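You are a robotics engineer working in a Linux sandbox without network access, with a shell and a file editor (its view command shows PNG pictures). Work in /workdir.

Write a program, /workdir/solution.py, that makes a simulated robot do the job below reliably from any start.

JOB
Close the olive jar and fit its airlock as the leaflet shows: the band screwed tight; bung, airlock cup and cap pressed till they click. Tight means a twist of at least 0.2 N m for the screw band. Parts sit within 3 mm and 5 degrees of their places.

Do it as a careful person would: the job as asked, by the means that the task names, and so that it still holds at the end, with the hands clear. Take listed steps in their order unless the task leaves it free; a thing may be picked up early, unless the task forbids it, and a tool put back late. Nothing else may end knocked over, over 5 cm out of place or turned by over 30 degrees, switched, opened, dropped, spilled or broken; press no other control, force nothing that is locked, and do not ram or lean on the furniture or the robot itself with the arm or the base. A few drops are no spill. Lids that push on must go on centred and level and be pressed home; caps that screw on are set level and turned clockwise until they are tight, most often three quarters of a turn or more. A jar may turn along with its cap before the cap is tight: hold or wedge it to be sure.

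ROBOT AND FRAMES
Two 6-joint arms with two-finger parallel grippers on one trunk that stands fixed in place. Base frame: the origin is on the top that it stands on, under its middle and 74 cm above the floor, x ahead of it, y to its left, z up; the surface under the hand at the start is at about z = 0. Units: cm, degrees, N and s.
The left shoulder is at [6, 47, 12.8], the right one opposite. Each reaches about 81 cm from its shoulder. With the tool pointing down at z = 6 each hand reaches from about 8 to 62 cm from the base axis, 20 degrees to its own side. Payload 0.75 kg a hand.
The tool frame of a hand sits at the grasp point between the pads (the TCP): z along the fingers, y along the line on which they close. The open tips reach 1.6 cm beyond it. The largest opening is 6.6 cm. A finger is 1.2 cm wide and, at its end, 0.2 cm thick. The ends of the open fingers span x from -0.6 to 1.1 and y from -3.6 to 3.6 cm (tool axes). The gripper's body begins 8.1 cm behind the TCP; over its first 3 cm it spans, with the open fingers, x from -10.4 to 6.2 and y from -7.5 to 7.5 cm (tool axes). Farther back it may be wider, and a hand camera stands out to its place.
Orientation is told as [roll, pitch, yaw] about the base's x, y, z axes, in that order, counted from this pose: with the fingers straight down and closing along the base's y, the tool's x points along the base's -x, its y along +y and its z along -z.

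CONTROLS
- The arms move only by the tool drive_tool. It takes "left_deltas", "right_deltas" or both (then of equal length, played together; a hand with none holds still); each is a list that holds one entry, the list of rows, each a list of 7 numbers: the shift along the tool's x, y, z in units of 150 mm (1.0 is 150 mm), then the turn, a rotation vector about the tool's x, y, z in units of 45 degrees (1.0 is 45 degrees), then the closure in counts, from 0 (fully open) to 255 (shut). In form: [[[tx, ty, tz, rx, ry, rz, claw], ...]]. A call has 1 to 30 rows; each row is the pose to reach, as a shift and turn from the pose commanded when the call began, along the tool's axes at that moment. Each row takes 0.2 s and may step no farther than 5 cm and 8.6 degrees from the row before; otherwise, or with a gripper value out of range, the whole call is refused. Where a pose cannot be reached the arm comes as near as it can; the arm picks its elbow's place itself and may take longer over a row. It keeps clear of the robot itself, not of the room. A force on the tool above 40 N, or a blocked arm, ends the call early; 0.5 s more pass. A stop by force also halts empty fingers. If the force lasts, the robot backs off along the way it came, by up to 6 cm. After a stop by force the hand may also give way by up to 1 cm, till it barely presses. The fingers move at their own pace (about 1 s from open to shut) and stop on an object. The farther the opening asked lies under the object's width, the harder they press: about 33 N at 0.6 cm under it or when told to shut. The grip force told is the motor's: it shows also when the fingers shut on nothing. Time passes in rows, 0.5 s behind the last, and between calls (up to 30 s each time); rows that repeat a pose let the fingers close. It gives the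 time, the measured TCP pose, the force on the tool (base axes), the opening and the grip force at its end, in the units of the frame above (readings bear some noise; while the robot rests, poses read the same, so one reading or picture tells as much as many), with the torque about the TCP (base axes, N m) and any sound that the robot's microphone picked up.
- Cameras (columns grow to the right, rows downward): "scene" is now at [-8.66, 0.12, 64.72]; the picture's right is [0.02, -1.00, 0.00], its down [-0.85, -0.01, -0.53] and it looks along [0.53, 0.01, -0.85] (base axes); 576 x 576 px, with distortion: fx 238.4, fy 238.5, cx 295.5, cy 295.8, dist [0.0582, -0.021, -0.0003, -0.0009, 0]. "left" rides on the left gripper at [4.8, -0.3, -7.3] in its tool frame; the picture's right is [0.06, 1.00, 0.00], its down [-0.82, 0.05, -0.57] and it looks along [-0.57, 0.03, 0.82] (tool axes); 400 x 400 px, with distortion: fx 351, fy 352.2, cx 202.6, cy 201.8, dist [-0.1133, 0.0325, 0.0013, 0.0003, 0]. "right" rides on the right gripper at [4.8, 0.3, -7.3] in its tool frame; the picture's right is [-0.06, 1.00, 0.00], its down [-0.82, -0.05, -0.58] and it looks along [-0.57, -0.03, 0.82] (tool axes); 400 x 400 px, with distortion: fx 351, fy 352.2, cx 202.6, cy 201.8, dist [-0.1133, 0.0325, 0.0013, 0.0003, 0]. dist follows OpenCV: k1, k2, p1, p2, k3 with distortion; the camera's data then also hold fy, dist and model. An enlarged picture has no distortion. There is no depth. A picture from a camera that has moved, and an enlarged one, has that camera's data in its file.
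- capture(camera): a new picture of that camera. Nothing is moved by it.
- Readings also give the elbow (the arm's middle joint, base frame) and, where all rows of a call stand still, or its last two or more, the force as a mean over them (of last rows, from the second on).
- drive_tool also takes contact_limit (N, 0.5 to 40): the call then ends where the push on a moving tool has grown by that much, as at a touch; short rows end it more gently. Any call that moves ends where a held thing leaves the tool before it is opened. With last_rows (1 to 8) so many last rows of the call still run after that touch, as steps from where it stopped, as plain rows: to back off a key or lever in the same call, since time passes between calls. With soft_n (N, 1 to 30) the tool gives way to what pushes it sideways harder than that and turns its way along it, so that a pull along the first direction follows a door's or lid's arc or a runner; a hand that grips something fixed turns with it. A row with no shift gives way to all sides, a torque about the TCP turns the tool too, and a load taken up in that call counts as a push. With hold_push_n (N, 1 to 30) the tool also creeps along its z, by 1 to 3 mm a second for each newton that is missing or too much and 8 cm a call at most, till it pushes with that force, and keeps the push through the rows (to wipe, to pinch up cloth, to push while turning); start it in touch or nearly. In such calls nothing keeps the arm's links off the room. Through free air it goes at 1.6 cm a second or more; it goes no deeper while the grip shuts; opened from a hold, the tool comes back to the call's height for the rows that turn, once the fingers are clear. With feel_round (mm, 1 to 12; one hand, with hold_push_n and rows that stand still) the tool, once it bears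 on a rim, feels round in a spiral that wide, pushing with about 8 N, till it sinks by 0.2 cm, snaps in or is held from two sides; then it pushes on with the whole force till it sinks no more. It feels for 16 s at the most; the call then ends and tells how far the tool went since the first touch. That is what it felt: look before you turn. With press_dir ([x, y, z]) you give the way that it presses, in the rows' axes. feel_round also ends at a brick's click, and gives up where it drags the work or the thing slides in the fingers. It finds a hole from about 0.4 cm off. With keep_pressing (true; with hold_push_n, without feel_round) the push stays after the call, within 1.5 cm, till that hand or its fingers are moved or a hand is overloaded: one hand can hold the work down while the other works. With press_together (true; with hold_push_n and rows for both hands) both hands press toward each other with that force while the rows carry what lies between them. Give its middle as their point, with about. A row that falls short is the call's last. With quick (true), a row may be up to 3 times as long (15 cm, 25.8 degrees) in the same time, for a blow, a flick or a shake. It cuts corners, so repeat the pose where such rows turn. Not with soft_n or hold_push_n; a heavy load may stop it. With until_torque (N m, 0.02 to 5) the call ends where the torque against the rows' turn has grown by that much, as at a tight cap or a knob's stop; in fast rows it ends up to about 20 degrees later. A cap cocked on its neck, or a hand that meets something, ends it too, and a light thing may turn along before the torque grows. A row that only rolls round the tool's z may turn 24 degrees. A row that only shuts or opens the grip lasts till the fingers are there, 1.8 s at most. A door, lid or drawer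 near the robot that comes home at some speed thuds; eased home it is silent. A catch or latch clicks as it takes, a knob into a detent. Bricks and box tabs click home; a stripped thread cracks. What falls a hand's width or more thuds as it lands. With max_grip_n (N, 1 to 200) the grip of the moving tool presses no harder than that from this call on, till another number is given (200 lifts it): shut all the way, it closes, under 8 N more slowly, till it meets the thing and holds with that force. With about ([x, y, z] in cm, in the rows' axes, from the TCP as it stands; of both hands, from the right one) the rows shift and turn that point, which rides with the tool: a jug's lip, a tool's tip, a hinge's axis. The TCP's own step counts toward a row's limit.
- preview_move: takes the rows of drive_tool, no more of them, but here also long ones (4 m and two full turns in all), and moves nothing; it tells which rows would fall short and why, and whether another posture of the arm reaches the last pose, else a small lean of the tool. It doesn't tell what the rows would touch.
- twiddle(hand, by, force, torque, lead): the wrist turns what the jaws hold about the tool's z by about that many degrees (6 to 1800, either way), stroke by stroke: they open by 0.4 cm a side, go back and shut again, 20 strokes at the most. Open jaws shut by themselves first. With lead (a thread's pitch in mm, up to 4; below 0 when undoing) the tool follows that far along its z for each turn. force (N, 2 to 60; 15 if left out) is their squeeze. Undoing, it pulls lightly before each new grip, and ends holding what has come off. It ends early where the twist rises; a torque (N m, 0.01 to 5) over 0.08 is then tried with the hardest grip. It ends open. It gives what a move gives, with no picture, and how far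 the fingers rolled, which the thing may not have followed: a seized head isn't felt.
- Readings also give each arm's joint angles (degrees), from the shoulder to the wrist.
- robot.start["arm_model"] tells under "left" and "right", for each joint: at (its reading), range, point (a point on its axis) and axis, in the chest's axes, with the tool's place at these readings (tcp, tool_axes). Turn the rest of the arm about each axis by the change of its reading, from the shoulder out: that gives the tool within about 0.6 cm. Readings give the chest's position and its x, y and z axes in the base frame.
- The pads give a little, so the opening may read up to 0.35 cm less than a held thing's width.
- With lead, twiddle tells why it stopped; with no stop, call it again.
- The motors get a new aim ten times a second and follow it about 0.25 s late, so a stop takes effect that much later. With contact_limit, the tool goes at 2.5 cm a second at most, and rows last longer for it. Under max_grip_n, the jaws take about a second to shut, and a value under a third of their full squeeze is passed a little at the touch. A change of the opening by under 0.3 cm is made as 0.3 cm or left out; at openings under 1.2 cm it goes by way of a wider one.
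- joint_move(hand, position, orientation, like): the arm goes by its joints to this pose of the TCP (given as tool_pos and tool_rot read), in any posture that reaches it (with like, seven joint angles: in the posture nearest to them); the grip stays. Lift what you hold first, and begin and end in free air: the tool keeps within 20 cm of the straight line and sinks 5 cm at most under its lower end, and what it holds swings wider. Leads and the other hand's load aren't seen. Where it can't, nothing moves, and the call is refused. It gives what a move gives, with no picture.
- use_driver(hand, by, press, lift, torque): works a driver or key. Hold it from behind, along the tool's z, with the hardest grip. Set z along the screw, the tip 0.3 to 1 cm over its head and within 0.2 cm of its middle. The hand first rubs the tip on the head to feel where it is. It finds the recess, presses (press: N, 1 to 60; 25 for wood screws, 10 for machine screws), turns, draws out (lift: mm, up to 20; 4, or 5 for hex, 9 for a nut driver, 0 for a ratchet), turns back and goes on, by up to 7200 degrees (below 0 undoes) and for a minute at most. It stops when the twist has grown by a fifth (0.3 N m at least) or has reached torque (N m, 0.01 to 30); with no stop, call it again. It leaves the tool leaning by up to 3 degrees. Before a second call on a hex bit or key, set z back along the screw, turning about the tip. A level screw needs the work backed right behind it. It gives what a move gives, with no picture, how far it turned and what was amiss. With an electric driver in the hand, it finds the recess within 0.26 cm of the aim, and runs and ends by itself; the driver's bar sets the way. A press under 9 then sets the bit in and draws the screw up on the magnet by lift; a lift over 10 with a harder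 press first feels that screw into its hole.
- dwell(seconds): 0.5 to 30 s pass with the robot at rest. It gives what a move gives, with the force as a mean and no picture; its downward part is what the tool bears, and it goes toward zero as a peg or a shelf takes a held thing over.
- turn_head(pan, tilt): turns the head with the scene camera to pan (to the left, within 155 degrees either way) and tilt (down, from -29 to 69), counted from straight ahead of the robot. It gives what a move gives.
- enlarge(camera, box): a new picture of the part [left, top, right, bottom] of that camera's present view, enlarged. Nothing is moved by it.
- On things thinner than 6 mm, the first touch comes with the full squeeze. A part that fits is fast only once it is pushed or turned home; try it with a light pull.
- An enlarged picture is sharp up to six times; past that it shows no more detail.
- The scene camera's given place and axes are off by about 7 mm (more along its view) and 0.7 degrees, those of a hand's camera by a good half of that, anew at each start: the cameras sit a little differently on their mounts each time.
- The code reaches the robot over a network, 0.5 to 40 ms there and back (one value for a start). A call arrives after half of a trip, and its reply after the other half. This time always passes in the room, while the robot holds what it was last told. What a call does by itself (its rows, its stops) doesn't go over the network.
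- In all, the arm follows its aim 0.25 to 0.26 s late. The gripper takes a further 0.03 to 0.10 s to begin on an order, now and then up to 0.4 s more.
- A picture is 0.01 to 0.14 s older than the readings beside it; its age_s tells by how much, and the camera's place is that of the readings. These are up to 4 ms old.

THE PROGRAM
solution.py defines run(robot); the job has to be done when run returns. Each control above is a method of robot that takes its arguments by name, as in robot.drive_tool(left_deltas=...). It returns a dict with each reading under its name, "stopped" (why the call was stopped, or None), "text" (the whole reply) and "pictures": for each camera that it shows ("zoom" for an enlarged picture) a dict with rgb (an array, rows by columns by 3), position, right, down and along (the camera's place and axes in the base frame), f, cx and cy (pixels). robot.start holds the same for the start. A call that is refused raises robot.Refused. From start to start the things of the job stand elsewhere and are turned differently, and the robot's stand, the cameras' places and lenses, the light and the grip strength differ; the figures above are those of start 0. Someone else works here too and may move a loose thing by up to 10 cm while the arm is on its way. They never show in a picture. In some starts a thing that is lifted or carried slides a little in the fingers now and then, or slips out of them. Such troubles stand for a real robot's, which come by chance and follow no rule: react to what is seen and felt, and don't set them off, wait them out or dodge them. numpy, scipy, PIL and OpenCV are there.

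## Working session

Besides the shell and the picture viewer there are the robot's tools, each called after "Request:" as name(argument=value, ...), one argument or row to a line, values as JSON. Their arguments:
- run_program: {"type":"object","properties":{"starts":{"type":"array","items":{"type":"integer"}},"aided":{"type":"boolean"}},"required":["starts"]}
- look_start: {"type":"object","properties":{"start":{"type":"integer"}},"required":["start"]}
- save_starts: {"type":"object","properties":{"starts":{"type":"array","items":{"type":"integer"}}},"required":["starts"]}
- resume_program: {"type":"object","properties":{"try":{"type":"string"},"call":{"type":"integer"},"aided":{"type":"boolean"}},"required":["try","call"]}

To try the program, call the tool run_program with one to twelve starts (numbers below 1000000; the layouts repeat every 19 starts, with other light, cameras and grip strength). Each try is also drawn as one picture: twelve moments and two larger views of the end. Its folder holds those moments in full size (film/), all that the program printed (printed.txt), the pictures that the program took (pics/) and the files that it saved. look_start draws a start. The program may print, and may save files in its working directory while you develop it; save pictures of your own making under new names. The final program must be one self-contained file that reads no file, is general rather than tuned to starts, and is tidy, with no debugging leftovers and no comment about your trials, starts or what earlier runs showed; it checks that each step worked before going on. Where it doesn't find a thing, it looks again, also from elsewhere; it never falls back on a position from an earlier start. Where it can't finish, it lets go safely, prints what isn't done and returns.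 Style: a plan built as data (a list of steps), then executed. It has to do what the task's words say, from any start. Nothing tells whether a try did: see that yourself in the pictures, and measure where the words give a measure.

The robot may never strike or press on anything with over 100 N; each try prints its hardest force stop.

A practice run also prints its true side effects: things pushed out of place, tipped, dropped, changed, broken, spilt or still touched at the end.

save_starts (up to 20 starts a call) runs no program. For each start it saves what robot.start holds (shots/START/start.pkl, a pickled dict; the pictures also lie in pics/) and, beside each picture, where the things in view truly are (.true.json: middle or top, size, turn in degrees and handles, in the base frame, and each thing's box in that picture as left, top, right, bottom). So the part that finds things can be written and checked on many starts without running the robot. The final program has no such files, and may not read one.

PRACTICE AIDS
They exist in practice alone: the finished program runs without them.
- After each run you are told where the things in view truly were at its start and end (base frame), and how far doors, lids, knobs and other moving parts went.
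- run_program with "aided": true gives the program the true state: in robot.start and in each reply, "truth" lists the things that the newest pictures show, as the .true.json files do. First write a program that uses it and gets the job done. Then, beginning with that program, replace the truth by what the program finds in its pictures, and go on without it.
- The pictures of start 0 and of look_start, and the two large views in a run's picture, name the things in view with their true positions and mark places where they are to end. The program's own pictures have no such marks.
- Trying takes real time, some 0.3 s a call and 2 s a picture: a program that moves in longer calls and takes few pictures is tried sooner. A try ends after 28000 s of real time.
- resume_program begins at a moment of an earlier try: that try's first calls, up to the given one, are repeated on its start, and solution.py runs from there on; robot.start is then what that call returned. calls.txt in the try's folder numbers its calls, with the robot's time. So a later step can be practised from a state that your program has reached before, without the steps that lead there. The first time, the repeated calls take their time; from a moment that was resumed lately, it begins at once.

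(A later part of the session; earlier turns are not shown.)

```bash
cd /workdir; cat src/d_chart.py src/e_arm.py
```

```text
# ---------------------------------------------------------------- finding things on the table

CELL = 0.25
TABLE = np.stack(np.meshgrid(np.arange(-14, 68, CELL), np.arange(-66, 66, CELL), 0.0, indexing="ij"), -1)[:, :, 0]
LEAFLET_WIDTH, LEAFLET_DEPTH, LEAFLET_HEIGHT = 42.0, 19.5, 27.0


def reshaped(mask, operation, radius):
    kernel = cv2.getStructuringElement(cv2.MORPH_ELLIPSE, (2 * int(radius / CELL) + 1,) * 2)
    return cv2.morphologyEx(mask.astype(np.uint8), operation, kernel) > 0


def patches(mask, least, most=np.inf):
    """The connected patches of a mask whose area lies in that range, the largest first."""
    labels = cv2.connectedComponents(mask.astype(np.uint8))[1]
    areas = np.bincount(labels.ravel()) * CELL ** 2
    return [labels == k for k in np.argsort(-areas) if k and least < areas[k] < most]


class Chart:
    """The table top as one view shows it; bulk is what is neither wood nor small enough to be a part."""

    def __init__(self, view):
        self.view = view
        pixels = view.project(TABLE).astype(np.float32)
        self.seen = view.inside(pixels, 2) & ((TABLE - view.eye) @ view.axes[:, 2] > 5.0)
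        self.logs = cv2.remap(view.logs(1.0), pixels, None, cv2.INTER_LINEAR)
        self.red, self.blue = np.moveaxis(self.logs[..., ::2] - self.logs[..., 1:2] - view.white[:2], -1, 0)
        self.light = self.logs[..., 0] - view.white[2]
        wood = self.seen & (np.abs(self.red) < 0.16) & (np.abs(self.blue) < 0.18) & (self.light > -0.5)
        self.wood = np.any(patches(reshaped(wood, cv2.MORPH_OPEN, 0.5), 60.0) + [np.zeros_like(wood)], axis=0)
        self.bulk = reshaped(~self.wood, cv2.MORPH_OPEN, 4.0)

    def lifted(self, point, height):
        """Where the view's ray to a point has that height."""
        eye = self.view.eye
        return eye + (point - eye) * (height - eye[2]) / (point[2] - eye[2])

    def resting(self, name, slant, azimuth, point):
        """The part resting on the table with its middle in the direction of a point."""
        body = Body(((name, 0.0),), SHAPES[name].foot_height(slant) * UP, slanted(slant, azimuth))
        return body.moved(self.lifted(point, body.middle[2]) - body.middle)

    def identify(self, name, patch):
        """The attitude and place in which the part explains a patch best; its support tells how well."""
        point, near = TABLE[patch].mean(0), reshaped(patch, cv2.MORPH_DILATE, 3.0) & self.seen
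        view = self.view.around(spread(self.lifted(point, 1.5)[None], 7.5))

        def overlap(body):
            covered = body.cast(view.eye, unit(TABLE[near] - view.eye))[1] >= 0
            return (covered & patch[near]).sum() / (covered | patch[near]).sum()

        found = []
        for slant in SHAPES[name].rests:
            lying = bool(slant % 180)
            guesses = [self.resting(name, slant, azimuth, point) for azimuth in range(0, 360, 30 if lying else 360)]
            for guess in sorted(guesses, key=overlap)[-4:]:
                if overlap(guess) > 0.3:
                    body = fit(view, guess, 1.2, 1.0, 10.0 if lying else 1.0)
                    merit = (body.support + overlap(body)) / 2 - 0.06 * guess.upset
                    found.append(replace(self.resting(name, slant, bearing(body.axis), body.middle), support=merit))
            if any(body.support > 0.85 for body in found):
                break
        return max(found, key=lambda body: body.support, default=None)

    def parts(self, names, jar, top):
        """All that may be one of the named parts, leaving out the jar's neck and what is on it up to a height."""
        free = ~self.bulk
        for height in np.linspace(14.5, top, 10):
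            middle = self.lifted(jar.at(height), 0.0)
            free &= np.linalg.norm(TABLE - middle, axis=2) > 2.6 * self.view.eye[2] / (self.view.eye[2] - height)
        found = []
        for name in names:
            like = (self.view.likeness(self.logs, SHAPES[name].tint) > 0.5) & free
            found += [self.identify(name, patch) for patch in patches(reshaped(like, cv2.MORPH_CLOSE, 0.5), 3.0, 60.0)[:3]]
        return [body for body in found if body and body.support > 0.68]

    def jars(self, known):
        """All that may be the jar: the outline of its glass round a patch of dark olives or a known place."""
        olives = self.seen & (self.light < -0.55) & (np.abs(self.blue) < 0.25) & (np.abs(self.red + 0.13) < 0.17)
        olives = reshaped(reshaped(olives, cv2.MORPH_CLOSE, 1.0), cv2.MORPH_OPEN, 3.0)
        places = [flat(self.lifted(TABLE[patch].mean(0), 9.0)) for patch in patches(olives, 50.0, 400.0)
                  if self.seen[reshaped(patch, cv2.MORPH_DILATE, 2.0)].all() and np.median(self.red[patch]) < -0.05]
        found = []
        for place in places + known:
            guess = Body((("glass", 0.0),), place)
            if self.view.inside(self.view.project(guess.hull())).mean() > 0.9:
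                glass = fit(self.view.around(spread(guess.hull(), 5.0)), guess, 3.5, 1.5, 0.1)
                found.append(Body((("jar", 0.0),), flat(self.lifted(glass.at(16.5), 16.5)), support=glass.support))
        return [jar for jar in found if jar.support > 0.55]

    def holder(self):
        """The wooden block, told by its dark hole, as a column."""
        for patch in patches(self.seen & (self.light < -0.6), 0.3, 3.0):
            ring = reshaped(patch, cv2.MORPH_DILATE, 1.75) & ~reshaped(patch, cv2.MORPH_DILATE, 0.75)
            if self.wood[ring].mean() > 0.85 and np.median(self.red[ring]) > 0.03:
                return [(*self.lifted(TABLE[patch].mean(0), 2.2)[:2], 4.6, 2.2)]
        return []

    def leaflet(self):
        """The tent of white card behind its front edge, as columns."""
        paper = self.bulk & self.seen & (self.blue > 0.12) & (self.light > -0.35)
        for patch in patches(reshaped(reshaped(paper, cv2.MORPH_CLOSE, 2.0), cv2.MORPH_OPEN, 3.0), 100.0)[:1]:
            hull = cv2.approxPolyDP(cv2.convexHull(np.float32(TABLE[patch][:, :2])), 1.0, True)[:, 0]
            corners = np.column_stack([hull, np.zeros(len(hull))])
            sides = np.roll(corners, -1, 0) - corners
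            front = np.argmax((np.cross(UP, sides) * unit(flat(corners - self.view.eye))).sum(1))
            middle, along = corners[front] + sides[front] / 2, unit(sides[front])
            half = max(LEAFLET_WIDTH - np.linalg.norm(sides[front]) / 2 - 3.0, LEAFLET_WIDTH / 2)
            return [(*(middle + a * along + share * LEAFLET_DEPTH * np.cross(UP, along))[:2], 1.5,
                     LEAFLET_HEIGHT * min(1.15 - abs(2 * share - 1), 1.0))
                    for a in np.linspace(-half, half, 20) for share in np.linspace(0.05, 0.95, 7)]
        return []


def sorted_out(candidates):
    """The best candidate for each part, no two of them in one place."""
    things = {}
    for body in sorted(candidates, key=lambda body: -body.support):
        if all(np.linalg.norm(body.middle - other.middle) > 2.5 for other in things.values()):
            things.setdefault(body.name, body)
    return things

# ---------------------------------------------------------------- the arms

TOOL_DOWN = np.diag([-1.0, 1.0, -1.0])
UPPER_ARM, FOREARM, HAND_LENGTH, WRIST_REACH = np.array([6.0, 0.0, 30.0]), 30.0, 20.0, 60.3
JOINT_LOW = np.array([-173.0, -102.0, 20.0, -173.0, 5.0, -173.0])
JOINT_HIGH = np.array([173.0, 68.0, 172.0, 173.0, 124.0, 173.0])
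JOINT_SLACK = np.array([1.1, 2.8, 1.7, 1.5, 1.5, 1.5])
JOINT_STIFFNESS = np.array([43.0, 265.0, 227.0, 10.0, 37.0, 10.0])
SHOULDER, ELBOW = 1, 2
FULL_OPENING = 6.6


class Trouble(Exception):
    """Something did not go as it should."""


def confirmed(body, least=0.5):
    if body.support < least:
        raise Trouble(f"the {body.name} is not where it was expected")
    return body


def tool_axes(azimuth, tilt):
    """Fingers down, leaning by tilt towards the azimuth; they close across it, the camera trails."""
    return turn((0, 0, azimuth)) @ turn((0, -tilt, 0)) @ TOOL_DOWN


def frame_round(pixels, size, least):
    """A square box inside the picture that holds the pixels."""
    low, high = np.clip(pixels.min(0), 0, size), np.clip(pixels.max(0), 0, size)
    side = int(np.clip((high - low).max(), least, size.min()))
    corner = np.clip((low + high - side) / 2, 0, size - side).astype(int)
    return [int(v) for v in (*corner, *(corner + side))]


class Arm:
    """Kinematics of one arm; lean is how the tool truly stands against its reading, in the arm's plane."""

    def __init__(self, side, shoulder):
        self.side, self.shoulder = side, np.array(shoulder, float)
        self.sense = -1.0 if side == "left" else 1.0
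        self.lean = np.zeros(3)

    def plane(self, pos):
        return turn((0, 0, bearing(pos - self.shoulder)))

    def lean_at(self, pos):
        return turn(self.plane(pos) @ self.lean)

    def chain(self, q):
        """Elbow, wrist, TCP, tool axes and the six joint axes."""
        waist = turn((0, 0, self.sense * q[0]))
        elbow = self.shoulder + waist @ turn((0, q[1], 0)) @ UPPER_ARM
        forearm = waist @ turn((0, q[1] + q[2], 0)) @ turn((0, 0, self.sense * q[3]))
        wrist = elbow + FOREARM * forearm[:, 2]
        axes = forearm @ turn((0, q[4], 0)) @ turn((0, 0, self.sense * q[5]))
        hinges = [self.sense * UP, waist[:, 1], waist[:, 1], self.sense * forearm[:, 2], forearm[:, 1],
                  self.sense * axes[:, 2]]
        tcp = wrist + HAND_LENGTH * axes[:, 2]
        return elbow, wrist, tcp, self.lean_at(tcp) @ axes, np.array(hinges)

    def forward(self, q):
        return self.chain(q)[2:4]

    def jacobian(self, q):
        """Shift (cm) and turn (degrees) of the TCP for a degree of each joint."""
        elbow, wrist, tcp, _, hinges = self.chain(q)
        pivots = np.array([self.shoulder, self.shoulder, elbow, wrist, wrist, wrist])
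        return np.column_stack([np.radians(np.cross(hinges, tcp - pivots)), hinges]).T

    def inverse(self, pos, axes, spare=0.0):
        """Joint angles with the elbow up, or None unless the pose is in reach with so many cm to spare."""
        axes = self.lean_at(pos).T @ axes
        reach = pos - HAND_LENGTH * axes[:, 2] - self.shoulder
        upper, distance = np.linalg.norm(UPPER_ARM), np.linalg.norm(reach)
        if not 5.0 < distance < WRIST_REACH - spare:
            return None
        crook = angle(UP, UPPER_ARM)
        bend = np.degrees(np.arccos((distance ** 2 - upper ** 2 - FOREARM ** 2) / (2 * upper * FOREARM)))
        lift = np.degrees(np.arccos((distance ** 2 + upper ** 2 - FOREARM ** 2) / (2 * upper * distance)))
        q = [self.sense * bearing(reach), angle(UP, reach) - lift - crook, bend + crook]
        rest = (turn((0, 0, bearing(reach))) @ turn((0, q[1] + q[2], 0))).T @ axes
        q += [self.sense * bearing(rest[:, 2]), angle(UP, rest[:, 2]), self.sense * bearing(rest[2] * (-1, 1, 0))]
        q = np.array(q)
        return q if np.all((q >= JOINT_LOW + 3 * spare) & (q <= JOINT_HIGH - 3 * spare)) else None

    def glide(self, pose, point, step, count, resting):
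        """Poses that shift and turn a point of the tool by equal steps, as well as may be with some joints at rest.

        The big joints have so much friction that they would not follow small changes anyway."""
        q, poses = self.inverse(*pose), []
        if q is None:
            raise Trouble(f"the {self.side} arm is at the end of its reach")
        lever, moving = (point - pose[0]) @ pose[1], np.delete(np.arange(6), resting)
        for _ in range(4 * count):
            axes, jacobian = self.forward(q)[1], self.jacobian(q)
            jacobian[:3] += np.radians(np.cross(jacobian[3:].T, axes @ lever).T)
            weight = np.diag([1.0, 1.0, 1.0 if len(moving) > 4 else 0.0, 0.0, 0.0, 0.0])
            weight[3:, 3:] = 0.1 * (np.eye(3) - 0.95 * np.outer(axes[:, 1], axes[:, 1]))
            q[moving] += np.linalg.lstsq(weight @ jacobian[:, moving], weight @ step / 4, rcond=1e-4)[0]
            poses.append(self.forward(q))
        return poses[3::4]

    def reaching(self, point, axes, at=(0.0, 0.0, 0.0)):
        """A pose that has the point at that place of the tool's frame, tilted as little as the arm needs."""
        for tilt in sorted(range(-30, 64, 3), key=abs):
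            tilted = turn(-tilt * self.plane(point)[:, 1]) @ axes
            if self.inverse(point - tilted @ at, tilted, 2.0) is not None:
                return point - tilted @ at, tilted
        return point - axes @ at, axes


def line(start, goal, step):
    """Poses along the straight way between two poses."""
    shift, rotation = goal[0] - start[0], turn_vector(goal[1] @ start[1].T)
    count = int(max(np.linalg.norm(shift) / step, np.linalg.norm(rotation) / min(7.0, 5 * step))) + 1
    return [(start[0] + shift * k / count, turn(rotation * k / count) @ start[1]) for k in range(1, count + 1)]


class Hand(Arm):
    """One arm with its gripper and camera; load is what it holds, in the tool's frame."""

    def __init__(self, link, side):
        start = link.robot.start
        super().__init__(side, np.add(start["arm_model"][side]["point"][1], start["chest position"]))
        self.link, self.claw, self.load = link, 0.0, None
        self.strain = np.zeros(6)
        self.camera = View(start["pictures"][side])
        self.camera.eye = (self.camera.eye - self.pos) @ self.axes
        self.camera.axes = self.axes.T @ self.camera.axes
        self.mount, self.calibrated = np.zeros(3), False
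        rest = flat(self.shoulder) + (22.0, 4.0 * self.sense, 32.0)
        self.home = rest, tool_axes(bearing(rest - self.shoulder), 0.0)

    def reading(self, name):
        return self.link.state[f"{self.side}_{name}"]

    @property
    def pos(self):
        return np.array(self.reading("tool_pos"), float)

    @property
    def read_axes(self):
        return Rotation.from_euler("xyz", self.reading("tool_rot"), degrees=True).as_matrix() @ TOOL_DOWN

    @property
    def axes(self):
        return self.lean_at(self.pos) @ self.read_axes

    @property
    def pose(self):
        return self.pos, self.axes

    @property
    def joints(self):
        return np.delete(np.array(self.reading("joint angles"), float), 2)

    @property
    def opening(self):
        return float(self.reading("grip_width"))

    @property
    def parked(self):
        return np.linalg.norm(self.pos - self.home[0]) < 4.0

    @property
    def held(self):
        return self.load and self.load.moved(self.pos, self.axes, np.zeros(3))

    @held.setter
    def held(self, body):
        self.load = body and body.moved(-self.pos, self.axes.T, self.pos)

    # -- moving

    def play(self, poses, **options):
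        """Run through poses, told against the present reading; gives the last reply."""
        poses = [(self.pos, self.read_axes)] + [(pos, self.lean_at(pos).T @ axes) for pos, axes in poses]
        for first in range(0, len(poses) - 1, 30):
            pos, axes = poses[first]
            rows = [[*(axes.T @ (p - pos) / 15.0), *(turn_vector(axes.T @ a) / 45.0), self.claw]
                    for p, a in poses[first + 1:first + 31]]
            reply = self.link.call("drive_tool", **{self.side + "_deltas": [np.array(rows).tolist()]}, **options)
            if reply["stopped"]:
                self.strain[:] = 0.0
                if "left the tool" in reply["stopped"]:
                    self.load = None
                    raise Trouble(f"the {self.side} hand has lost what it held")
                if not {"contact_limit", "until_torque"} & set(options):
                    raise Trouble(f"the {self.side} arm {reply['stopped']}")
                break
        return reply

    def shift(self, shift, step=1.5, **options):
        return self.play(line(self.pose, (self.pos + shift, self.axes), step), **options)

    def stroke(self, pos, axes):
        """Come down on a pose with every joint sliding the same way each time, so that friction repeats."""
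        q = self.inverse(pos, axes)
        jacobian = self.jacobian(self.joints if q is None else q)
        way = np.where(np.linalg.lstsq(jacobian, np.r_[-UP, 0, 0, 0], rcond=1e-3)[0] < -0.5, -1.0, 1.0)
        way[SHOULDER] = 1.0
        way[3] = -1.0 if jacobian[:3, 0] @ jacobian[:3, 3] > 0 else 1.0
        back = -jacobian @ (way * JOINT_SLACK)
        high = (pos + flat(back[:3]) + max(back[2], 2.0) * UP, turn(back[3:]) @ axes)
        self.play(line(self.pose, high, 2.5) + [high] + line(high, (pos, axes), 0.8))

    def settle(self, pos, axes, within):
        """Stroke until the reading is that near to the pose, sideways."""
        for _ in range(6):
            self.stroke(pos, axes)
            if sideways(pos - self.pos) < within and abs(pos[2] - self.pos[2]) < 0.5:
                break
            within *= 1.15

    def bear_down(self, depth, force=0.0):
        """Go straight down, then wind up the soft joints just so that they push straight down with a force."""
        down, count = np.r_[-UP, 0, 0, 0], int(abs(depth) / 0.35) + 1
        rising = np.linalg.lstsq(self.jacobian(self.joints), down, rcond=1e-3)[0][SHOULDER] < 0
        point = self.held.middle if self.load else self.fingers().middle
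        way = self.glide(self.pose, point, down * depth / count, count, [SHOULDER] if rising else [])
        q = self.inverse(*way[-1])
        q = self.joints if q is None else q
        torque = np.degrees(self.jacobian(q)[2]) / 100.0 * -force
        aim = q + np.degrees(torque / JOINT_STIFFNESS)
        self.play(way + line(way[-1], self.forward(aim), 0.5))
        self.strain += aim - self.joints

    def twist(self, point, degrees, torque):
        """Turn clockwise about a point, up to a torque; gives how far it went."""
        before = bearing(self.axes[:, 1])
        way = self.glide(self.pose, point, np.r_[0, 0, 0, -UP * degrees / 30], 30, [SHOULDER, ELBOW])
        stopped = self.play(way, until_torque=torque)["stopped"]
        return (before - bearing(self.axes[:, 1]) + 90.0) % 360.0 - 90.0, bool(stopped)

    def ease(self):
        """Take back what the command has gone beyond the touch."""
        pos, axes = self.forward(self.joints - self.strain)
        self.strain[:] = 0.0
        self.play(line(self.pose, (pos + 0.3 * UP, axes), 0.8))

    def grip(self, opening, force=200.0):
        self.claw = float(np.clip(255.0 * (1 - opening / FULL_OPENING), 0, 255))
        self.play([self.pose] * 2, max_grip_n=force)

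    def let_go(self, by):
        self.load = None
        self.grip(min(self.opening + by, FULL_OPENING))

    # -- looking

    def fingers(self):
        return Fingers(self.pos, self.axes, self.opening)

    def view(self, points=None):
        """A picture from the hand, enlarged round the given points."""
        box = None
        if points is not None:
            box = frame_round(self.camera.project((points - self.pos) @ self.axes - self.mount), self.camera.size, 100)
        view = View(self.link.picture(self.side, box), self.camera.white)
        lean = self.lean_at(self.pos)
        view.eye = self.pos + lean @ (view.eye - self.pos) + self.axes @ self.mount
        view.axes = lean @ view.axes
        view.fingers = self.fingers().shadows(view)
        return view

    def calibrate(self):
        """Learn the camera's colour cast from the table, and its true place from the open fingers."""
        view = self.view()
        self.camera.white = view.white = table_white(view)
        found = fit(view, self.fingers(), 1.8, 2.5, 0.5)
        if found.support > 0.6:
            self.mount -= (found.pos - self.pos) @ self.axes
        self.calibrated = True

    def refit_load(self, view, others=()):
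        """Measure anew how the part sits in the fingers, in which it may have slid or swung."""
        pads, hinge = self.pos + (FINGER_TIP - 0.4) * self.axes[:, 2], self.axes[:, 1]
        guesses = [self.held.moved(0.0, turn(swung * hinge), pads) for swung in (0, 13, -13, 26, -26, 40, -40)]
        self.held = confirmed(best_fit(view, guesses, 0.7, 8.0, others), 0.55)
        return self.held

    def level(self, body):
        """Learn the tool's lean from a body that is known to rest as usual; gives the body set right."""
        correction = swing(body.axis, slanted(SHAPES[body.parts[0][0]].rests[0], bearing(body.axis)))
        self.lean += correction @ self.plane(self.pos)
        return body.moved(0.0, turn(correction), self.pos)


class Link:
    """The robot, with its latest readings."""

    def __init__(self, robot):
        self.robot, self.state, self.clicks = robot, dict(robot.start), 0
        self.hands = [Hand(self, side) for side in ("left", "right")]

    def call(self, name, **arguments):
        try:
            reply = getattr(self.robot, name)(**arguments)
        except self.robot.Refused as refusal:
            raise Trouble(f"the robot refused: {refusal}") from refusal
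        self.state.update(reply)
        self.clicks += any(text.startswith("heard") and "snap" in text for text in reply["text"].splitlines())
        return reply

    def picture(self, camera, box=None):
        if box is None:
            return self.call("capture", camera=camera)["pictures"][camera]
        return self.call("enlarge", camera=camera, box=box)["pictures"]["zoom"]
```

```bash
cd /workdir; cat src/f_room.py src/g_plan.py
```

```text
# ---------------------------------------------------------------- the room

def block(*spans):
    """Points that fill a box."""
    lines = [np.linspace(low, high, int((high - low) / 3.0) + 2) for low, high in spans]
    return np.stack(np.meshgrid(*lines), -1).reshape(-1, 3)


GRIPPER_BODY = np.vstack([block((-3.5, 3.5), (-7.5, 7.5), (-13.5, -8.1)), block((-10.4, -4), (-2.5, 2.5), (-13, -8.1)),
                          block((3, 6.4), (-1.6, 1.6), (-11, -6.5)), block((-3, 3), (-3.5, 3.5), (-23, -15))])
SAFE = 2.2


class Room:
    """What stands on the table; obstacles are upright columns, as rows of x, y, radius and top."""

    def __init__(self, hands):
        self.things, self.fixtures, self.stack_top = {}, np.zeros((0, 4)), 16.5
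        self.robot = np.array([(0, 0, 6, 3), (0, 0, 2.8, 70)]
                              + [(*hand.shoulder[:2], *size) for hand in hands for size in ((10, 2), (5.5, 18))])

    def on_table(self, point, radius):
        """Whether a thing of that radius can stand there."""
        apart = np.linalg.norm(self.robot[:, :2] - point[:2], axis=1) - self.robot[:, 2]
        return bool(apart.min() > radius and -8.0 < point[0] < 62.0 and abs(point[1]) < 58.0)

    def columns(self, without):
        rows = []
        for name, body in self.things.items():
            if name in without:
                continue
            if name == "jar":
                rows += [(*body.pos[:2], *size) for size in ((5.75, 12.5), (4.6, 14.2), (3.0, self.stack_top))]
            else:
                low, high = body.span
                top = np.ptp(body.hull()[:, 2]) if body.loose else body.hull()[:, 2].max()
                rows += [(*body.at(z)[:2], body.radius, top) for z in (low + 0.5, (low + high) / 2, high - 0.5)]
        return np.vstack([self.robot, self.fixtures, np.reshape(rows, (-1, 4))])

    def gaps(self, points, without=()):
        """The distance from each point to the nearest obstacle."""
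        columns = self.columns(without)
        aside = np.linalg.norm(points[:, None, :2] - columns[:, :2], axis=2) - columns[:, 2]
        above = points[:, 2:] - columns[:, 3]
        return np.where((aside > 0) & (above > 0), np.hypot(aside, above), np.maximum(aside, above)).min(1)

    def clearance(self, hand, pose, opening=FULL_OPENING, touched=(), load=None, sag=0.0, margin=0.0):
        """How freely the arm stands at a pose, SAFE being just enough; the fingers may touch some things."""
        q = hand.inverse(*pose)
        if q is None:
            return -np.inf
        elbow, wrist = hand.chain(q)[:2]
        pose = (pose[0] - sag * UP, pose[1])
        body = pose[0] + GRIPPER_BODY @ pose[1].T
        fingers = Fingers(*pose, opening)
        ends = [fingers.corner(side, x, 1, back) for side in (1, -1) for x in (1, -1) for back in (0, 1.5, 3, 5, 7)]
        if load is not None:
            ends += list(pose[0] + load.hull() @ pose[1].T)
        things = min(self.gaps(body).min(), self.gaps(np.array(ends), touched).min() + 1.5,
                     self.gaps(np.linspace(elbow, wrist, 8)).min() - 3.5)
        return min(things - margin, 2 * body[:, 2].min() - 0.6)

    def route(self, hand, goal):
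        """A free way for the hand: up, over by its joints, and down."""
        def freedom(poses, sag=0.0):
            return min(self.clearance(hand, pose, hand.opening, load=hand.load, sag=sag) for pose in poses)

        best, most = None, -np.inf
        for level in (10.0, 16.0, 22.0, 27.0, 32.0, 37.0):
            ends = [hand.reaching(pos + max(level - pos[2], 0.0) * UP, axes) for pos, axes in (hand.pose, goal)]
            first, last = (hand.inverse(*end) for end in ends)
            if first is None or last is None:
                continue
            steps = int(np.abs(last - first).max() / 1.5) + 2
            over = [ends[0]] + thinned([hand.forward(q) for q in np.linspace(first, last, steps)]) + [ends[1]]
            up, down = line(hand.pose, ends[0], 3.0), line(ends[1], goal, 3.0)
            free = min(freedom(over, 3.5), freedom(up[len(up) > 1:] + down))
            if free > most:
                best, most = up + over + down, free
            if most > SAFE:
                break
        if most < 0.0:
            raise Trouble(f"there is no free way for the {hand.side} arm")
        return best


def thinned(poses):
    """As few of the poses as the robot's longest step allows."""
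    kept = [poses[0]]
    for pose, following in zip(poses[1:], poses[2:]):
        if np.linalg.norm(following[0] - kept[-1][0]) > 4.2 or np.linalg.norm(turn_vector(following[1] @ kept[-1][1].T)) > 8:
            kept.append(pose)
    return kept[1:] + poses[-1:]



# ---------------------------------------------------------------- the plan

@dataclass(frozen=True)
class Part:
    """How a part is held and where it belongs."""
    name: str
    seat: float                 # height of its foot above the jar's when it is home
    entry: float                # the same where it first meets what lies below
    sits_on: tuple              # what the camera aims by; it goes into or over the last of them
    pinch: float                # where the pads take it, above its foot
    width: float                # how wide it is there
    upset: tuple                # pinch and width when it has fallen over
    force: float                # the grip
    push: float = 0.0           # the push with which it is set in
    short: float = 0.0          # how far above its seat the hand stops
    proud: float = 0.4          # how high it may still stand when it is let go
    play: float = 0.4           # how far off the axis it may be then
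    askew: float = 8.0          # how far from upright it may be once it is let go
    release: float = 1.0        # how far the fingers open to let it go
    tips: float = 0.0           # the opening with which the finger tips press on its top
    aside: float = 0.0          # the pinch's distance from its axis
    bite: float = 0.4           # how far the finger tips pass the pinch
    past: tuple = (0.5, 3.3, 11.0)      # where in the tool's frame the camera sees the jar's top past it
    look: tuple = (1.6, 0.0)            # how far above its entry and how far back it waits for a close look
    pitches: tuple = (15, 20, 25, 30, 10, 5, 0)     # angles between its axis and the tool, the best first

    def suiting(self, body):
        """The hold for the way the body lies."""
        return replace(self, pinch=self.upset[0], width=self.upset[1], force=8.0) if body.upset else self

    def pose(self, body, axes, clear=0.0):
        """The TCP's pose for holding the body, raised by clear."""
        pinch = body.at(self.pinch) + self.aside * axes[:, 1]
        return pinch - (FINGER_TIP - self.bite) * axes[:, 2] + clear * UP, axes


PARTS = {part.name: part for part in (
    Part("weight", 13.08, 16.5, ("jar",), 1.9, 1.8, (0.45, 4.2), 30.0,
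         proud=0.6, play=0.2, askew=5.0, release=0.6, pitches=(5, 10, 15, 0, 20)),
    Part("seal", 15.9, 16.5, ("jar",), 0.75, 0.7, (0.2, 0.7), 8.0,
         push=6.0, proud=1.0, play=0.45, askew=12.0, release=0.8, tips=4.2, aside=2.24),
    Part("lid", 16.1, 16.7, ("seal",), 1.65, 2.58, (0.69, 5.2), 30.0,
         push=4.0, play=0.3, tips=2.0),
    Part("band", 15.27, 16.9, ("seal", "lid"), 0.85, 6.0, (0.45, 6.0), 30.0,
         short=0.65, proud=1.05, play=0.3, askew=5.0, past=(-3.0, 0.0, 6.5),
         pitches=(5, 0, 10, -10, -15, -20, 15, 20, 25)),
    Part("bung", 17.1, 18.3, ("band", "lid"), 1.9, 2.8, (1.7, 2.8), 8.0,
         short=0.3, proud=0.8, askew=12.0, tips=1.7),
    Part("cup", 17.9, 19.7, ("bung",), 2.45, 3.6, (2.6, 3.6), 15.0,
         short=0.1, proud=1.2, release=1.5, tips=3.15, bite=0.8, past=(-1.0, 4.5, 11.0), look=(0.6, 2.0),
         pitches=(55, 60)),
    Part("float", 20.35, 24.9, ("bung", "cup"), 3.1, 2.2, (2.0, 2.2), 8.0,
         short=2.15, proud=2.8, play=0.13, askew=5.0, release=0.4),
    Part("cap", 23.98, 24.9, ("bung", "cup"), 0.8, 4.18, (0.3, 4.18), 8.0,
         push=3.0, proud=0.7, tips=2.5),
)}

PLAN = [
    ("put", "weight"),
    ("put", "seal"), ("flatten", "seal"),
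    ("put", "lid"), ("flatten", "lid"),
    ("put", "band"), ("screw", "band"),
    ("put", "bung"), ("click", "bung"),
    ("put", "cup"), ("click", "cup"),
    ("put", "float"),
    ("put", "cap"), ("click", "cap"),
]
```

```bash
cd /workdir; cat src/h_job.py
```

```text
# ---------------------------------------------------------------- the job

IN_VIEW = np.array([-1.0, 0.0, 7.5])    # where in the tool's frame an empty hand has what it looks at
TILTS = range(-40, 51, 5)               # how far the tool can lean just above the table
HOVER = 0.45                            # how far above its entry a part is brought into line
PLACE_LIMIT = 0.29                      # how far from its place a part may end
STROKE, SCREW_PUSH, SCREW_TORQUE, THREAD = 100.0, 10.0, 0.28, 450.0
TROUBLES = 24


def backed(pose, distance):
    """The pose drawn back along the line of sight of the hand's camera."""
    return pose[0] - distance * pose[1] @ (-0.57, 0.0, 0.82), pose[1]


def resting(body, slant):
    """The body set on the table at a slant, under where it is."""
    laid = replace(body, pos=SHAPES[body.name].foot_height(slant) * UP, axis=slanted(slant, bearing(body.axis)))
    return laid.moved(flat(body.middle - laid.middle))


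class Job:
    def __init__(self, robot):
        self.link = Link(robot)
        self.hands = self.link.hands
        self.room = Room(self.hands)
        self.placed, self.hold = [], None
        self.clicks, self.turned = 0, 0.0
        self.sightings = {}             # where each hand last saw the jar, for their readings differ

    @property
    def jar(self):
        return self.room.things["jar"]

    def seat(self, part):
        return Body(((part.name, 0.0),), self.jar.at(part.seat))

    def stack(self, *names):
        return Body(tuple((name, PARTS[name].seat if name in PARTS else 0.0) for name in names), self.jar.pos)

    def nearest(self, point):
        return sorted(self.hands, key=lambda hand: np.linalg.norm(hand.shoulder - point))

    # -- choosing hands and grasps

    def grasp(self, hand, part, body, pitch, rise=5.0, margin=0.0):
        """The best tool axes for holding the part at a pitch where the body is, or None."""
        best, most = None, -np.inf
        first = bearing(body.axis if sideways(body.axis) > 0.02 else body.pos - hand.shoulder)
        for azimuth in first + np.arange(0, 360, 180 if sideways(body.axis) > 0.4 else 15):
            axes = body.frame() @ tool_axes(azimuth, pitch)
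            poses = [part.pose(body, axes, clear) for clear in (0.0, rise / 2, rise)]
            if any(hand.inverse(*pose, spare=2.0 + 1.5 * margin) is None for pose in poses[::-2]):
                continue
            joints = hand.inverse(*poses[0])
            opening, touched = min(part.width + 2.2, FULL_OPENING), (part.name, None if body.loose else "jar")
            free = min(self.room.clearance(hand, pose, opening, touched, margin=margin) for pose in poses)
            merit = min(free, 4.0) - 0.005 * abs(joints[5]) - 0.02 * abs(joints[3])
            if free > SAFE and merit > most:
                best, most = axes, merit
        return best

    def ways_to_seat(self, part):
        """Hands, pitches and tool axes with which the part can be set in its place, the best first."""
        for pitch in part.pitches:
            for hand in self.nearest(self.jar.pos):
                axes = self.grasp(hand, part, self.seat(part), pitch, part.entry - part.seat + 2.0)
                if axes is not None:
                    yield hand, pitch, axes

    def free_spots(self, body, slant):
        """Ways to set the body on the table at a slant, clear of everything, the roomiest first."""
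        grid = np.array([(x, y, 0.0) for x in range(10, 47, 5) for y in range(-35, 36, 5)])
        gaps = self.room.gaps(grid, [body.name])
        merit = np.minimum(gaps, 13.0) - 0.04 * np.linalg.norm(grid - body.middle, axis=1)
        for spot in grid[[i for i in np.argsort(-merit) if gaps[i] > 7.0]]:
            for azimuth in range(0, 360, 30 if slant else 360):
                yield resting(replace(body, axis=slanted(90.0, azimuth)), slant).moved_to(spot)

    def way_down(self, part, body, holders, takers=()):
        """How one of the holders, as (hand, pitch), can set the body down: as nearly as usual as may be, and where
        one of the takers can grasp it."""
        usual = SHAPES[part.name].rests[0]
        for slant in range(usual, 181, 5):
            able = [(hand, pitch) for hand, pitch in holders
                    if any(TILTS[0] <= (pitch + side * slant + 180) % 360 - 180 <= TILTS[-1] for side in (1, -1))]
            for spot in self.free_spots(body, slant) if able else ():
                if not takers or any(self.grasp(hand, part, spot, pitch, margin=1.0) is not None for hand, pitch in takers):
                    for hand, pitch in able[:8]:
                        axes = self.grasp(hand, part, spot, pitch)
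                        if axes is not None:
                            return hand, pitch, spot, axes
            if able and takers:
                break
        raise Trouble(f"no hand can bring the {part.name} to a better place")

    def way_to_relay(self, part, body):
        """How to bring a part nearer to being seated: right way up, or within reach of a hand that can."""
        pitches = dict.fromkeys((tilt + side * round(body.slant) + 180) % 360 - 180
                                for tilt in sorted(TILTS, key=abs) for side in (1, -1))
        grasps = {(hand, pitch): self.grasp(hand, part, body, pitch) for pitch in pitches for hand in self.hands}
        holders = [holder for holder, axes in grasps.items() if axes is not None]
        takers = [] if body.upset else [way[:2] for way in islice(self.ways_to_seat(part), 6)]
        hand, pitch, spot, axes = self.way_down(part, body, holders, takers)
        return hand, grasps[hand, pitch], spot, axes

    def way_to_screw(self, part):
        """The hand and the tool axes at the start of a stroke, tilted as little as may be."""
        seat = self.seat(part).moved(part.short * UP)
        for tilt in range(0, 45, 2):
            for hand in self.nearest(seat.pos):
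                ends = [tool_axes(bearing(seat.pos - hand.shoulder) + side * STROKE / 2, tilt) for side in (1, -1)]
                poses = [part.pose(seat, axes, clear) for axes in ends for clear in (0.0, 3.0)]
                if all(hand.inverse(*pose, spare=0.8) is not None
                       and self.room.clearance(hand, pose, touched=["jar"]) > SAFE for pose in poses):
                    return hand, ends[0]
        raise Trouble(f"no hand can turn the {part.name}")

    # -- getting about

    def travel(self, hand, goal):
        for other in self.hands:
            if other is not hand:
                self.park(other)
        high = hand.reaching(goal[0] + 2.0 * UP, goal[1])
        hand.play(self.room.route(hand, high) + line(high, (goal[0], high[1]), 0.8))

    def park(self, hand):
        if not hand.parked:
            hand.play(self.room.route(hand, hand.home))

    # -- looking

    def head_charts(self, places):
        """Charts of the whole table and of the parts of it round the places."""
        whole = View(self.link.picture("scene"))
        whole.white = table_white(whole)
        boxes = [frame_round(whole.project([(x, y, 0.0)]), whole.size, 200) for x, y in places]
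        return [Chart(whole)] + [Chart(View(self.link.picture("scene", box), whole.white)) for box in boxes]

    def hand_charts(self, places):
        """Charts of the table round the places, one after the other, as a hand sees it from high above."""
        for place in (np.array([x, y, 0.0]) for x, y in places):
            hand = self.nearest(place)[0]
            way = flat(place - hand.shoulder)
            out = np.clip(sideways(way) - 2.0, 22.0, 42.0)
            tilt = np.degrees(np.arctan2(sideways(way) - out + 5.0, 35.0)) - 23.0
            self.travel(hand, (flat(hand.shoulder) + out * unit(way) + 30.0 * UP, tool_axes(bearing(way), tilt)))
            yield Chart(hand.view())

    def survey(self):
        """Chart the table from the head: the jar, the things in the way and the parts that lie loose."""
        for hand in self.hands:
            self.park(hand)
        whole, *near = self.head_charts([(24.0, y) for y in (0.0, 28.0, -28.0)])
        known = [flat(self.jar.pos)] if self.room.things else []
        for charts in chain([[whole, *near]], ([chart] for chart in self.hand_charts([(25, 0), (40, 10), (40, -10)]))):
            jars = [jar for chart in charts for jar in chart.jars(known) if self.room.on_table(jar.pos, 6.0)]
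            if jars:
                break
        else:
            raise Trouble("the jar is not to be seen")
        jar = max(jars, key=lambda body: body.support)
        self.sightings = {hand: pos for hand, pos in self.sightings.items() if sideways(pos - jar.pos) < 2.5}
        holders = [column for chart in near for column in chart.holder() if self.room.on_table(column, 2.0)]
        self.room.fixtures = np.reshape(whole.leaflet() + holders, (-1, 4))
        loose = [body for chart in near for body in chart.parts(PARTS, jar, self.room.stack_top)]
        self.room.things = {"jar": jar, **sorted_out(loose)}

    def find(self, name):
        """Where the part lies; if that is not known, the head looks to the table's ends and the hands all over it."""
        def charts():
            yield from self.head_charts([(x, y) for x in (6.0, 48.0) for y in (30.0, -30.0)])[1:]
            yield from self.hand_charts([1.4 * self.jar.pos[:2]] + [(x, y) for x in (12, 42) for y in (12, -12, 40, -40)])

        for chart in charts() if name not in self.room.things else ():
            seen = chart.parts([n for n in PARTS if n not in self.placed], self.jar, self.room.stack_top)
            self.room.things = {**sorted_out(seen), **self.room.things}
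            if name in self.room.things:
                break
        if name not in self.room.things:
            raise Trouble(f"the {name} is nowhere to be seen")
        return self.room.things[name]

    @staticmethod
    def sight(hand, body, reach, lean):
        """Measure a body near where it is expected, and what the hand holds, in one picture; gives body and view."""
        points = [spread(body.hull(), 0.8 * reach + 0.2)] + ([spread(hand.held.hull(), 0.5)] if hand.load else [])
        view = hand.view(np.vstack(points))
        held = [hand.refit_load(view)] if hand.load else []
        return fit(view, body, reach, min(0.6 * reach, 1.0), lean, held), view

    def sight_jar(self, hand, stack, reach, lean, least=0.5):
        """Measure the jar's place by what is stacked on it, and the tool's lean by its axis."""
        self.jar.pos = self.sightings[hand] = hand.level(confirmed(self.sight(hand, stack, reach, lean)[0], least)).pos
        return replace(stack, pos=self.jar.pos)

    def hover(self, hand, body, pose_over, within):
        """Look and move until the hand waits at its pose over the body; gives the body as last seen."""
        for reach in (1.2, 0.6, 0.6, 0.6):
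            hand.settle(*pose_over(body), within / 2)
            body = confirmed(self.sight(hand, body, reach, 1.0)[0])
            if sideways(pose_over(body)[0] - hand.pos) < within:
                break
        return body

    def gauge(self, hand, part):
        """The part as it is on the jar, how far that is from its seat and how far from upright.

        What it sits on is measured in the same picture, if that shows well."""
        body, stack = hand.held or self.seat(part), self.stack(*part.sits_on)
        view = hand.view(np.vstack([spread(body.hull(), 0.8 if hand.load else 1.5), spread(stack.hull(), 0.5)]))
        if hand.load:
            body = hand.refit_load(view, [stack])
        else:
            raised = body.moved((part.entry - part.seat) * UP)
            guesses = [body, raised] + [raised.moved(0.0, turn(20.0 * heading(a))) for a in range(0, 360, 90)]
            body = best_fit(view, guesses, 0.8, 12.0, [stack])
            body.support *= fill(view, body, [stack]) > 0.4
        seen = fit(view, stack, 0.5, 0.3, 0.5, [body])
        if seen.support > 0.7 and fill(view, seen, [body]) > 0.7:
            stack = seen
        return body, body.pos - stack.at(part.seat), angle(body.axis, stack.axis)

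    def come_over(self, part):
        """Have an empty hand look down on a part's place on the jar from close by."""
        height = part.seat + SHAPES[part.name].height
        hand = min(self.hands, key=lambda h: np.linalg.norm(h.pos - self.jar.at(height)))
        if hand.axes[2, 2] < -0.8 and np.linalg.norm(hand.pos - self.jar.at(height)) < 10.0:
            hand.stroke(*hand.pose)
            return hand
        hand = self.nearest(self.jar.pos)[0]
        self.jar.pos, height = self.sightings.get(hand, self.jar.pos), max(height, self.room.stack_top)
        axes = hand.reaching(self.jar.at(height + 7.0), tool_axes(bearing(self.jar.pos - hand.shoulder), 15.0))[1]
        self.travel(hand, hand.reaching(self.jar.at(height), axes, IN_VIEW))
        whole = self.sight_jar(hand, self.stack(*part.sits_on, part.name), 2.5, 0.05, 0.25)
        hand.settle(whole.at(height + 4.0), axes, 0.3)
        self.sight_jar(hand, whole, 0.8, 0.05, 0.25)
        return hand

    def in_place(self, part):
        """Whether the part is where it belongs; if it lies askew on the jar, the room is told so."""
        body, miss, slant = self.gauge(self.come_over(part), part)
        if body.support > 0.5:
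            if miss[2] < part.proud and sideways(miss) < max(part.play, PLACE_LIMIT) and slant < part.askew:
                return True
            self.room.things[part.name] = body
        return False

    # -- handling a part

    def take(self, hand, part, axes):
        """Pick the part up and give it as it lay; gives None if it lies otherwise than was thought."""
        body = self.room.things[part.name]
        rise = body.hull()[:, 2].max() - body.at(part.pinch)[2] + part.bite + 0.7
        hand.claw = 255.0 * max(1 - (part.width + 2.2) / FULL_OPENING, 0.0)
        self.travel(hand, hand.reaching(body.at(part.pinch), axes, IN_VIEW + (rise - 1.5) * UP))
        usual = body.loose and not body.upset
        for reach, lean in ((3.0, 4.0), (1.0, 1.0), (0.6, 0.5), (0.6, 0.5), (0.6, 0.5)):
            before, body = body, self.sight(hand, body, reach, lean if usual else 5.0)[0]
            if body.support < 0.7 and before.loose and reach > 2:
                seen = sorted_out(Chart(hand.view()).parts([part.name], self.jar, self.room.stack_top))
                self.room.things[part.name] = seen[part.name] if seen else confirmed(body, 0.7)
                return None
            body = hand.level(confirmed(body)) if usual else confirmed(body)
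            if sideways(body.axis) > 0.5:
                axes = turn((bearing(body.axis) - bearing(before.axis)) * UP) @ axes
            self.room.things[part.name] = body
            goal = part.pose(body, axes)[0]
            if reach < 2 and sideways(goal - hand.pos) < 0.13 and np.linalg.norm(turn_vector(axes @ hand.axes.T)) < 2:
                break
            hand.stroke(*part.pose(body, axes, rise))
        hand.shift(goal + 0.15 * UP - hand.pos, 0.6)
        hand.held, self.hold = body, part
        hand.grip(0.0, part.force)
        del self.room.things[part.name]
        hand.shift(5.0 * UP)
        hand.refit_load(hand.view(spread(hand.held.hull(), 0.9)))
        return body

    @staticmethod
    def carrying(hand, body, axes, clear=0.0):
        """The pose near the given axes that brings the held part to where the body is, raised by clear."""
        axes = turn(swing(axes @ hand.load.axis, body.axis)) @ axes
        return body.pos - axes @ hand.load.pos + clear * UP, axes

    def set_down(self, hand, part, spot, axes):
        """Put the held part on the table; a flat one that comes down on its edge is drawn along until it lies."""
        pos, axes = self.carrying(hand, spot, axes)
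        self.travel(hand, (pos + 4.0 * UP, axes))
        hand.settle(pos + 1.5 * UP, axes, 0.5)
        shape, way = SHAPES[part.name], [(pos - 0.8 * UP, axes)]
        if shape.radius > 0.75 * shape.height and 20.0 < spot.slant < 115.0:
            back = -heading(bearing(spot.axis))
            sink = shape.foot_height(spot.slant) + part.pinch * (spot.axis[2] - 1.0) - 0.3
            way = [(pos + 0.7 * UP, axes), (pos + 2.5 * back - 0.7 * UP, axes),
                   (pos + 4.0 * back - sink * UP, turn(swing(axes[:, 2], -UP) / 2) @ axes)]
        for pose in way:
            for _ in range(2):
                if not hand.play(line(hand.pose, pose, 0.3), contact_limit=8.0)["stopped"] or hand.pos[2] < pos[2] + 0.7:
                    break
        self.room.things[part.name] = resting(hand.held, spot.slant)
        hand.let_go(2.2)
        hand.shift(6.0 * UP)

    def fetch(self, part):
        """Take the part with a grasp that can seat it, by way of other places if need be; gives hand and axes."""
        for _ in range(7):
            body = self.find(part.name)
            ways = [] if body.upset else self.ways_to_seat(part)
            ways = ((hand, self.grasp(hand, part, body, pitch), axes) for hand, pitch, axes in ways)
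            hand, axes, seat_axes = next((way for way in ways if way[1] is not None), (None, None, None))
            if hand:
                if self.take(hand, part, axes):
                    return hand, seat_axes
                continue
            hold = part.suiting(body)
            hand, axes, spot, spot_axes = self.way_to_relay(hold, body)
            if lay := self.take(hand, hold, axes):
                table = lay.loose * (lay.pos[2] - resting(lay, lay.slant).pos[2])
                self.set_down(hand, hold, spot.moved(table * UP), spot_axes)
                if body.upset:
                    self.survey()
        raise Trouble(f"no grasp can seat the {part.name}")

    def approach(self, hand, part, axes):
        """Bring the held part near the jar, to where the camera sees the jar's top past it."""
        self.jar.pos = self.sightings.get(hand, self.jar.pos)
        x, y, z = part.past
        for at in ((x, y, z), (x, -y, z + 1.0), (x + 1.0, y / 2 + 2.0, z - 2.0), (x + 1.0, -y / 2 - 2.0, z - 2.0)):
            pose = hand.reaching(self.jar.at(self.room.stack_top), axes, at)
            if self.room.clearance(hand, pose, hand.opening, load=hand.load) > SAFE:
                self.travel(hand, pose)
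                seen = self.sight(hand, self.stack(*part.sits_on), 3.0, 1.5)[0]
                if seen.support > 0.55:
                    self.jar.pos = hand.level(seen).pos
                    return
        raise Trouble(f"the place of the {part.name} is not to be seen")

    def align(self, hand, part, axes, bias):
        """Bring the held part into line just above its entry, less a bias; gives how far it is above its seat."""
        stack = self.stack(*part.sits_on)
        hand.settle(*backed(self.carrying(hand, stack, axes, part.entry + part.look[0]), part.look[1]), 0.2)
        stack, view = self.sight(hand, stack, 1.0, 1.5)
        mate = refine(view, replace(confirmed(stack), parts=stack.parts[-1:]), 0.05,
                      [hand.held, replace(stack, parts=stack.parts[:-1])][:len(stack.parts)], (0.3, 0.3, 0.01))
        offset = np.clip(flat(mate.pos - stack.pos), -0.15, 0.15) - bias
        stack = hand.level(stack)
        for within in np.linspace(0.07, 0.16, 7):
            hand.settle(*self.carrying(hand, stack.moved(offset), axes, part.entry + HOVER), 0.05)
            stack = self.sight_jar(hand, stack, 0.4, 0.1, 0.4)
            miss = hand.held.pos - stack.at(part.seat) - offset
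            if sideways(miss) < within:
                break
        return miss[2]

    def insert(self, part):
        """Fetch a part, lower it into its place and let go of it; where it catches on a rim it is lifted again."""
        hand, axes = self.fetch(part)
        self.approach(hand, part, axes)
        grasp, bias = hand.load, np.zeros(3)
        for _ in range(5):
            hand.bear_down(self.align(hand, part, axes, bias) - part.short, part.push)
            miss = self.gauge(hand, part)[1]
            hand.ease()
            if miss[2] < part.proud and sideways(miss) < part.play:
                hand.let_go(part.release)
                self.room.stack_top = max(self.room.stack_top, part.seat + SHAPES[part.name].height)
                hand.shift((self.jar.at(self.room.stack_top)[2] + 1.5 - hand.fingers().middle[2]) * UP, 0.8)
                return
            bias += 0.7 * flat(miss) * (miss[2] < part.proud)
            hand.shift((part.entry + 1.5 - part.seat - miss[2]) * UP, 0.8)
            if angle(grasp.axis, hand.load.axis) > 20.0 or (hand.load.pos - grasp.pos) @ grasp.axis > 0.7:
                break
        raise Trouble(f"the {part.name} does not go into its place")

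    def press(self, part, forces, done):
        """Press on the top of a part with the finger tips, harder each time, until it is done."""
        hand, body = self.come_over(part), self.seat(part)
        axes, height = hand.axes, SHAPES[part.name].height

        def pose_over(target, clear=1.5):
            return target.at(height) + clear * UP - FINGER_TIP * axes[:, 2], axes

        for force in forces:
            if done(hand):
                return
            hand.grip(part.tips)
            body = self.hover(hand, body, pose_over, 0.15)
            hand.bear_down(hand.pos[2] - pose_over(body, -0.2)[0][2], force)
            hand.ease()
            hand.shift(2.0 * UP, 0.8)
            hand.stroke(*pose_over(body, 2.5))
        if not done(hand):
            raise Trouble(f"the {part.name} does not go home")

    # -- the steps of the plan

    def put(self, part):
        """Set a part in its place, unless it is there."""
        if part.name in self.room.things or not self.in_place(part):
            self.turned = 0.0
            self.insert(part)
            if not self.in_place(part):
                raise Trouble(f"the {part.name} does not lie in its place")
        self.placed.append(part.name)
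        self.room.stack_top = max(self.room.stack_top, part.seat + SHAPES[part.name].height)

    def flatten(self, part):
        """Press a part down until it lies flat on its seat."""
        def lies_flat(hand):
            body, miss, slant = self.gauge(hand, part)
            return confirmed(body) and miss[2] < 0.25 and slant < 3.0

        self.press(part, (12.0, 16.0, 20.0, 20.0), lies_flat)

    def click(self, part):
        """Press a part until its click is heard."""
        if self.link.clicks == self.clicks:
            self.press(part, (8.0, 12.0, 16.0, 20.0, 23.0, 26.0), lambda hand: self.link.clicks > self.clicks)
        self.clicks = self.link.clicks

    def screw(self, part):
        """Turn the band clockwise, stroke by stroke, pressing the jar on the table so that it stays put.

        It is tight when it has gone down its thread and a fresh stroke meets the torque at once."""
        hand, axes = self.way_to_screw(part)
        self.jar.pos = self.sightings.get(hand, self.jar.pos)
        body = self.seat(part).moved(part.short * UP)
        hand.claw = 0.0
        self.travel(hand, hand.reaching(body.middle, axes, IN_VIEW))
        body = hand.level(confirmed(self.sight(hand, body, 2.5, 3.0)[0]))
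        for _ in range(10):
            hand.play(line(hand.pose, part.pose(body, axes, 3.0), 3.0))
            body = self.hover(hand, body, lambda band: part.pose(band, axes, 2.2), 0.15)
            hand.bear_down(hand.pos[2] - part.pose(body, axes)[0][2])
            hand.grip(0.0)
            hand.bear_down(0.0, SCREW_PUSH)
            went, stopped = hand.twist(body.at(part.pinch), STROKE, SCREW_TORQUE)
            self.turned += went
            hand.ease()
            hand.grip(FULL_OPENING)
            hand.shift(3.0 * UP, 0.8)
            if stopped and went < 20.0 and self.turned > THREAD:
                return
        raise Trouble(f"the {part.name} does not get tight")

    # -- running the plan

    def clear_up(self):
        """Get the hands clear and empty, and chart the table anew."""
        for hand in self.hands:
            if not hand.parked and self.room.things:
                hand.ease()
                if not hand.load:
                    hand.let_go(0.6)
                hand.shift(4.0 * UP)
            if hand.load:
                pitch = round(np.degrees(np.arctan2(-hand.load.axis[0], -hand.load.axis[2])))
                self.set_down(hand, self.hold, *self.way_down(self.hold, hand.held, [(hand, pitch)])[2:])
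        self.survey()
        for hand in self.hands:
            if not hand.calibrated:
                hand.calibrate()

    def first_undone(self, plan, step):
        """The step to go on with: an earlier one if a part has come off the jar."""
        for number, name in enumerate(self.placed):
            if name in self.room.things:
                del self.placed[number:]
                self.room.stack_top = max([16.5] + [PARTS[n].seat + SHAPES[n].height for n in self.placed])
                return plan.index(("put", name))
        return step

    def execute(self, plan):
        """Work through the steps, starting afresh after each trouble; gives those that are not done."""
        step = 0
        for _ in range(TROUBLES):
            try:
                self.clear_up()
                step = self.first_undone(plan, step)
                while step < len(plan):
                    action, name = plan[step]
                    getattr(self, action)(PARTS[name])
                    step += 1
                break
            except Trouble as trouble:
                print(f"{' '.join(plan[step])}: {trouble}")
        for _ in range(3):
            try:
                self.clear_up() if step < len(plan) else [self.park(hand) for hand in self.hands]
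                break
            except Trouble as trouble:
                print(f"clearing up: {trouble}")
        return plan[step:]


def run(robot):
    left = Job(robot).execute(PLAN)
    print("not done: " + ", ".join(" ".join(step) for step in left) if left else "done")
```

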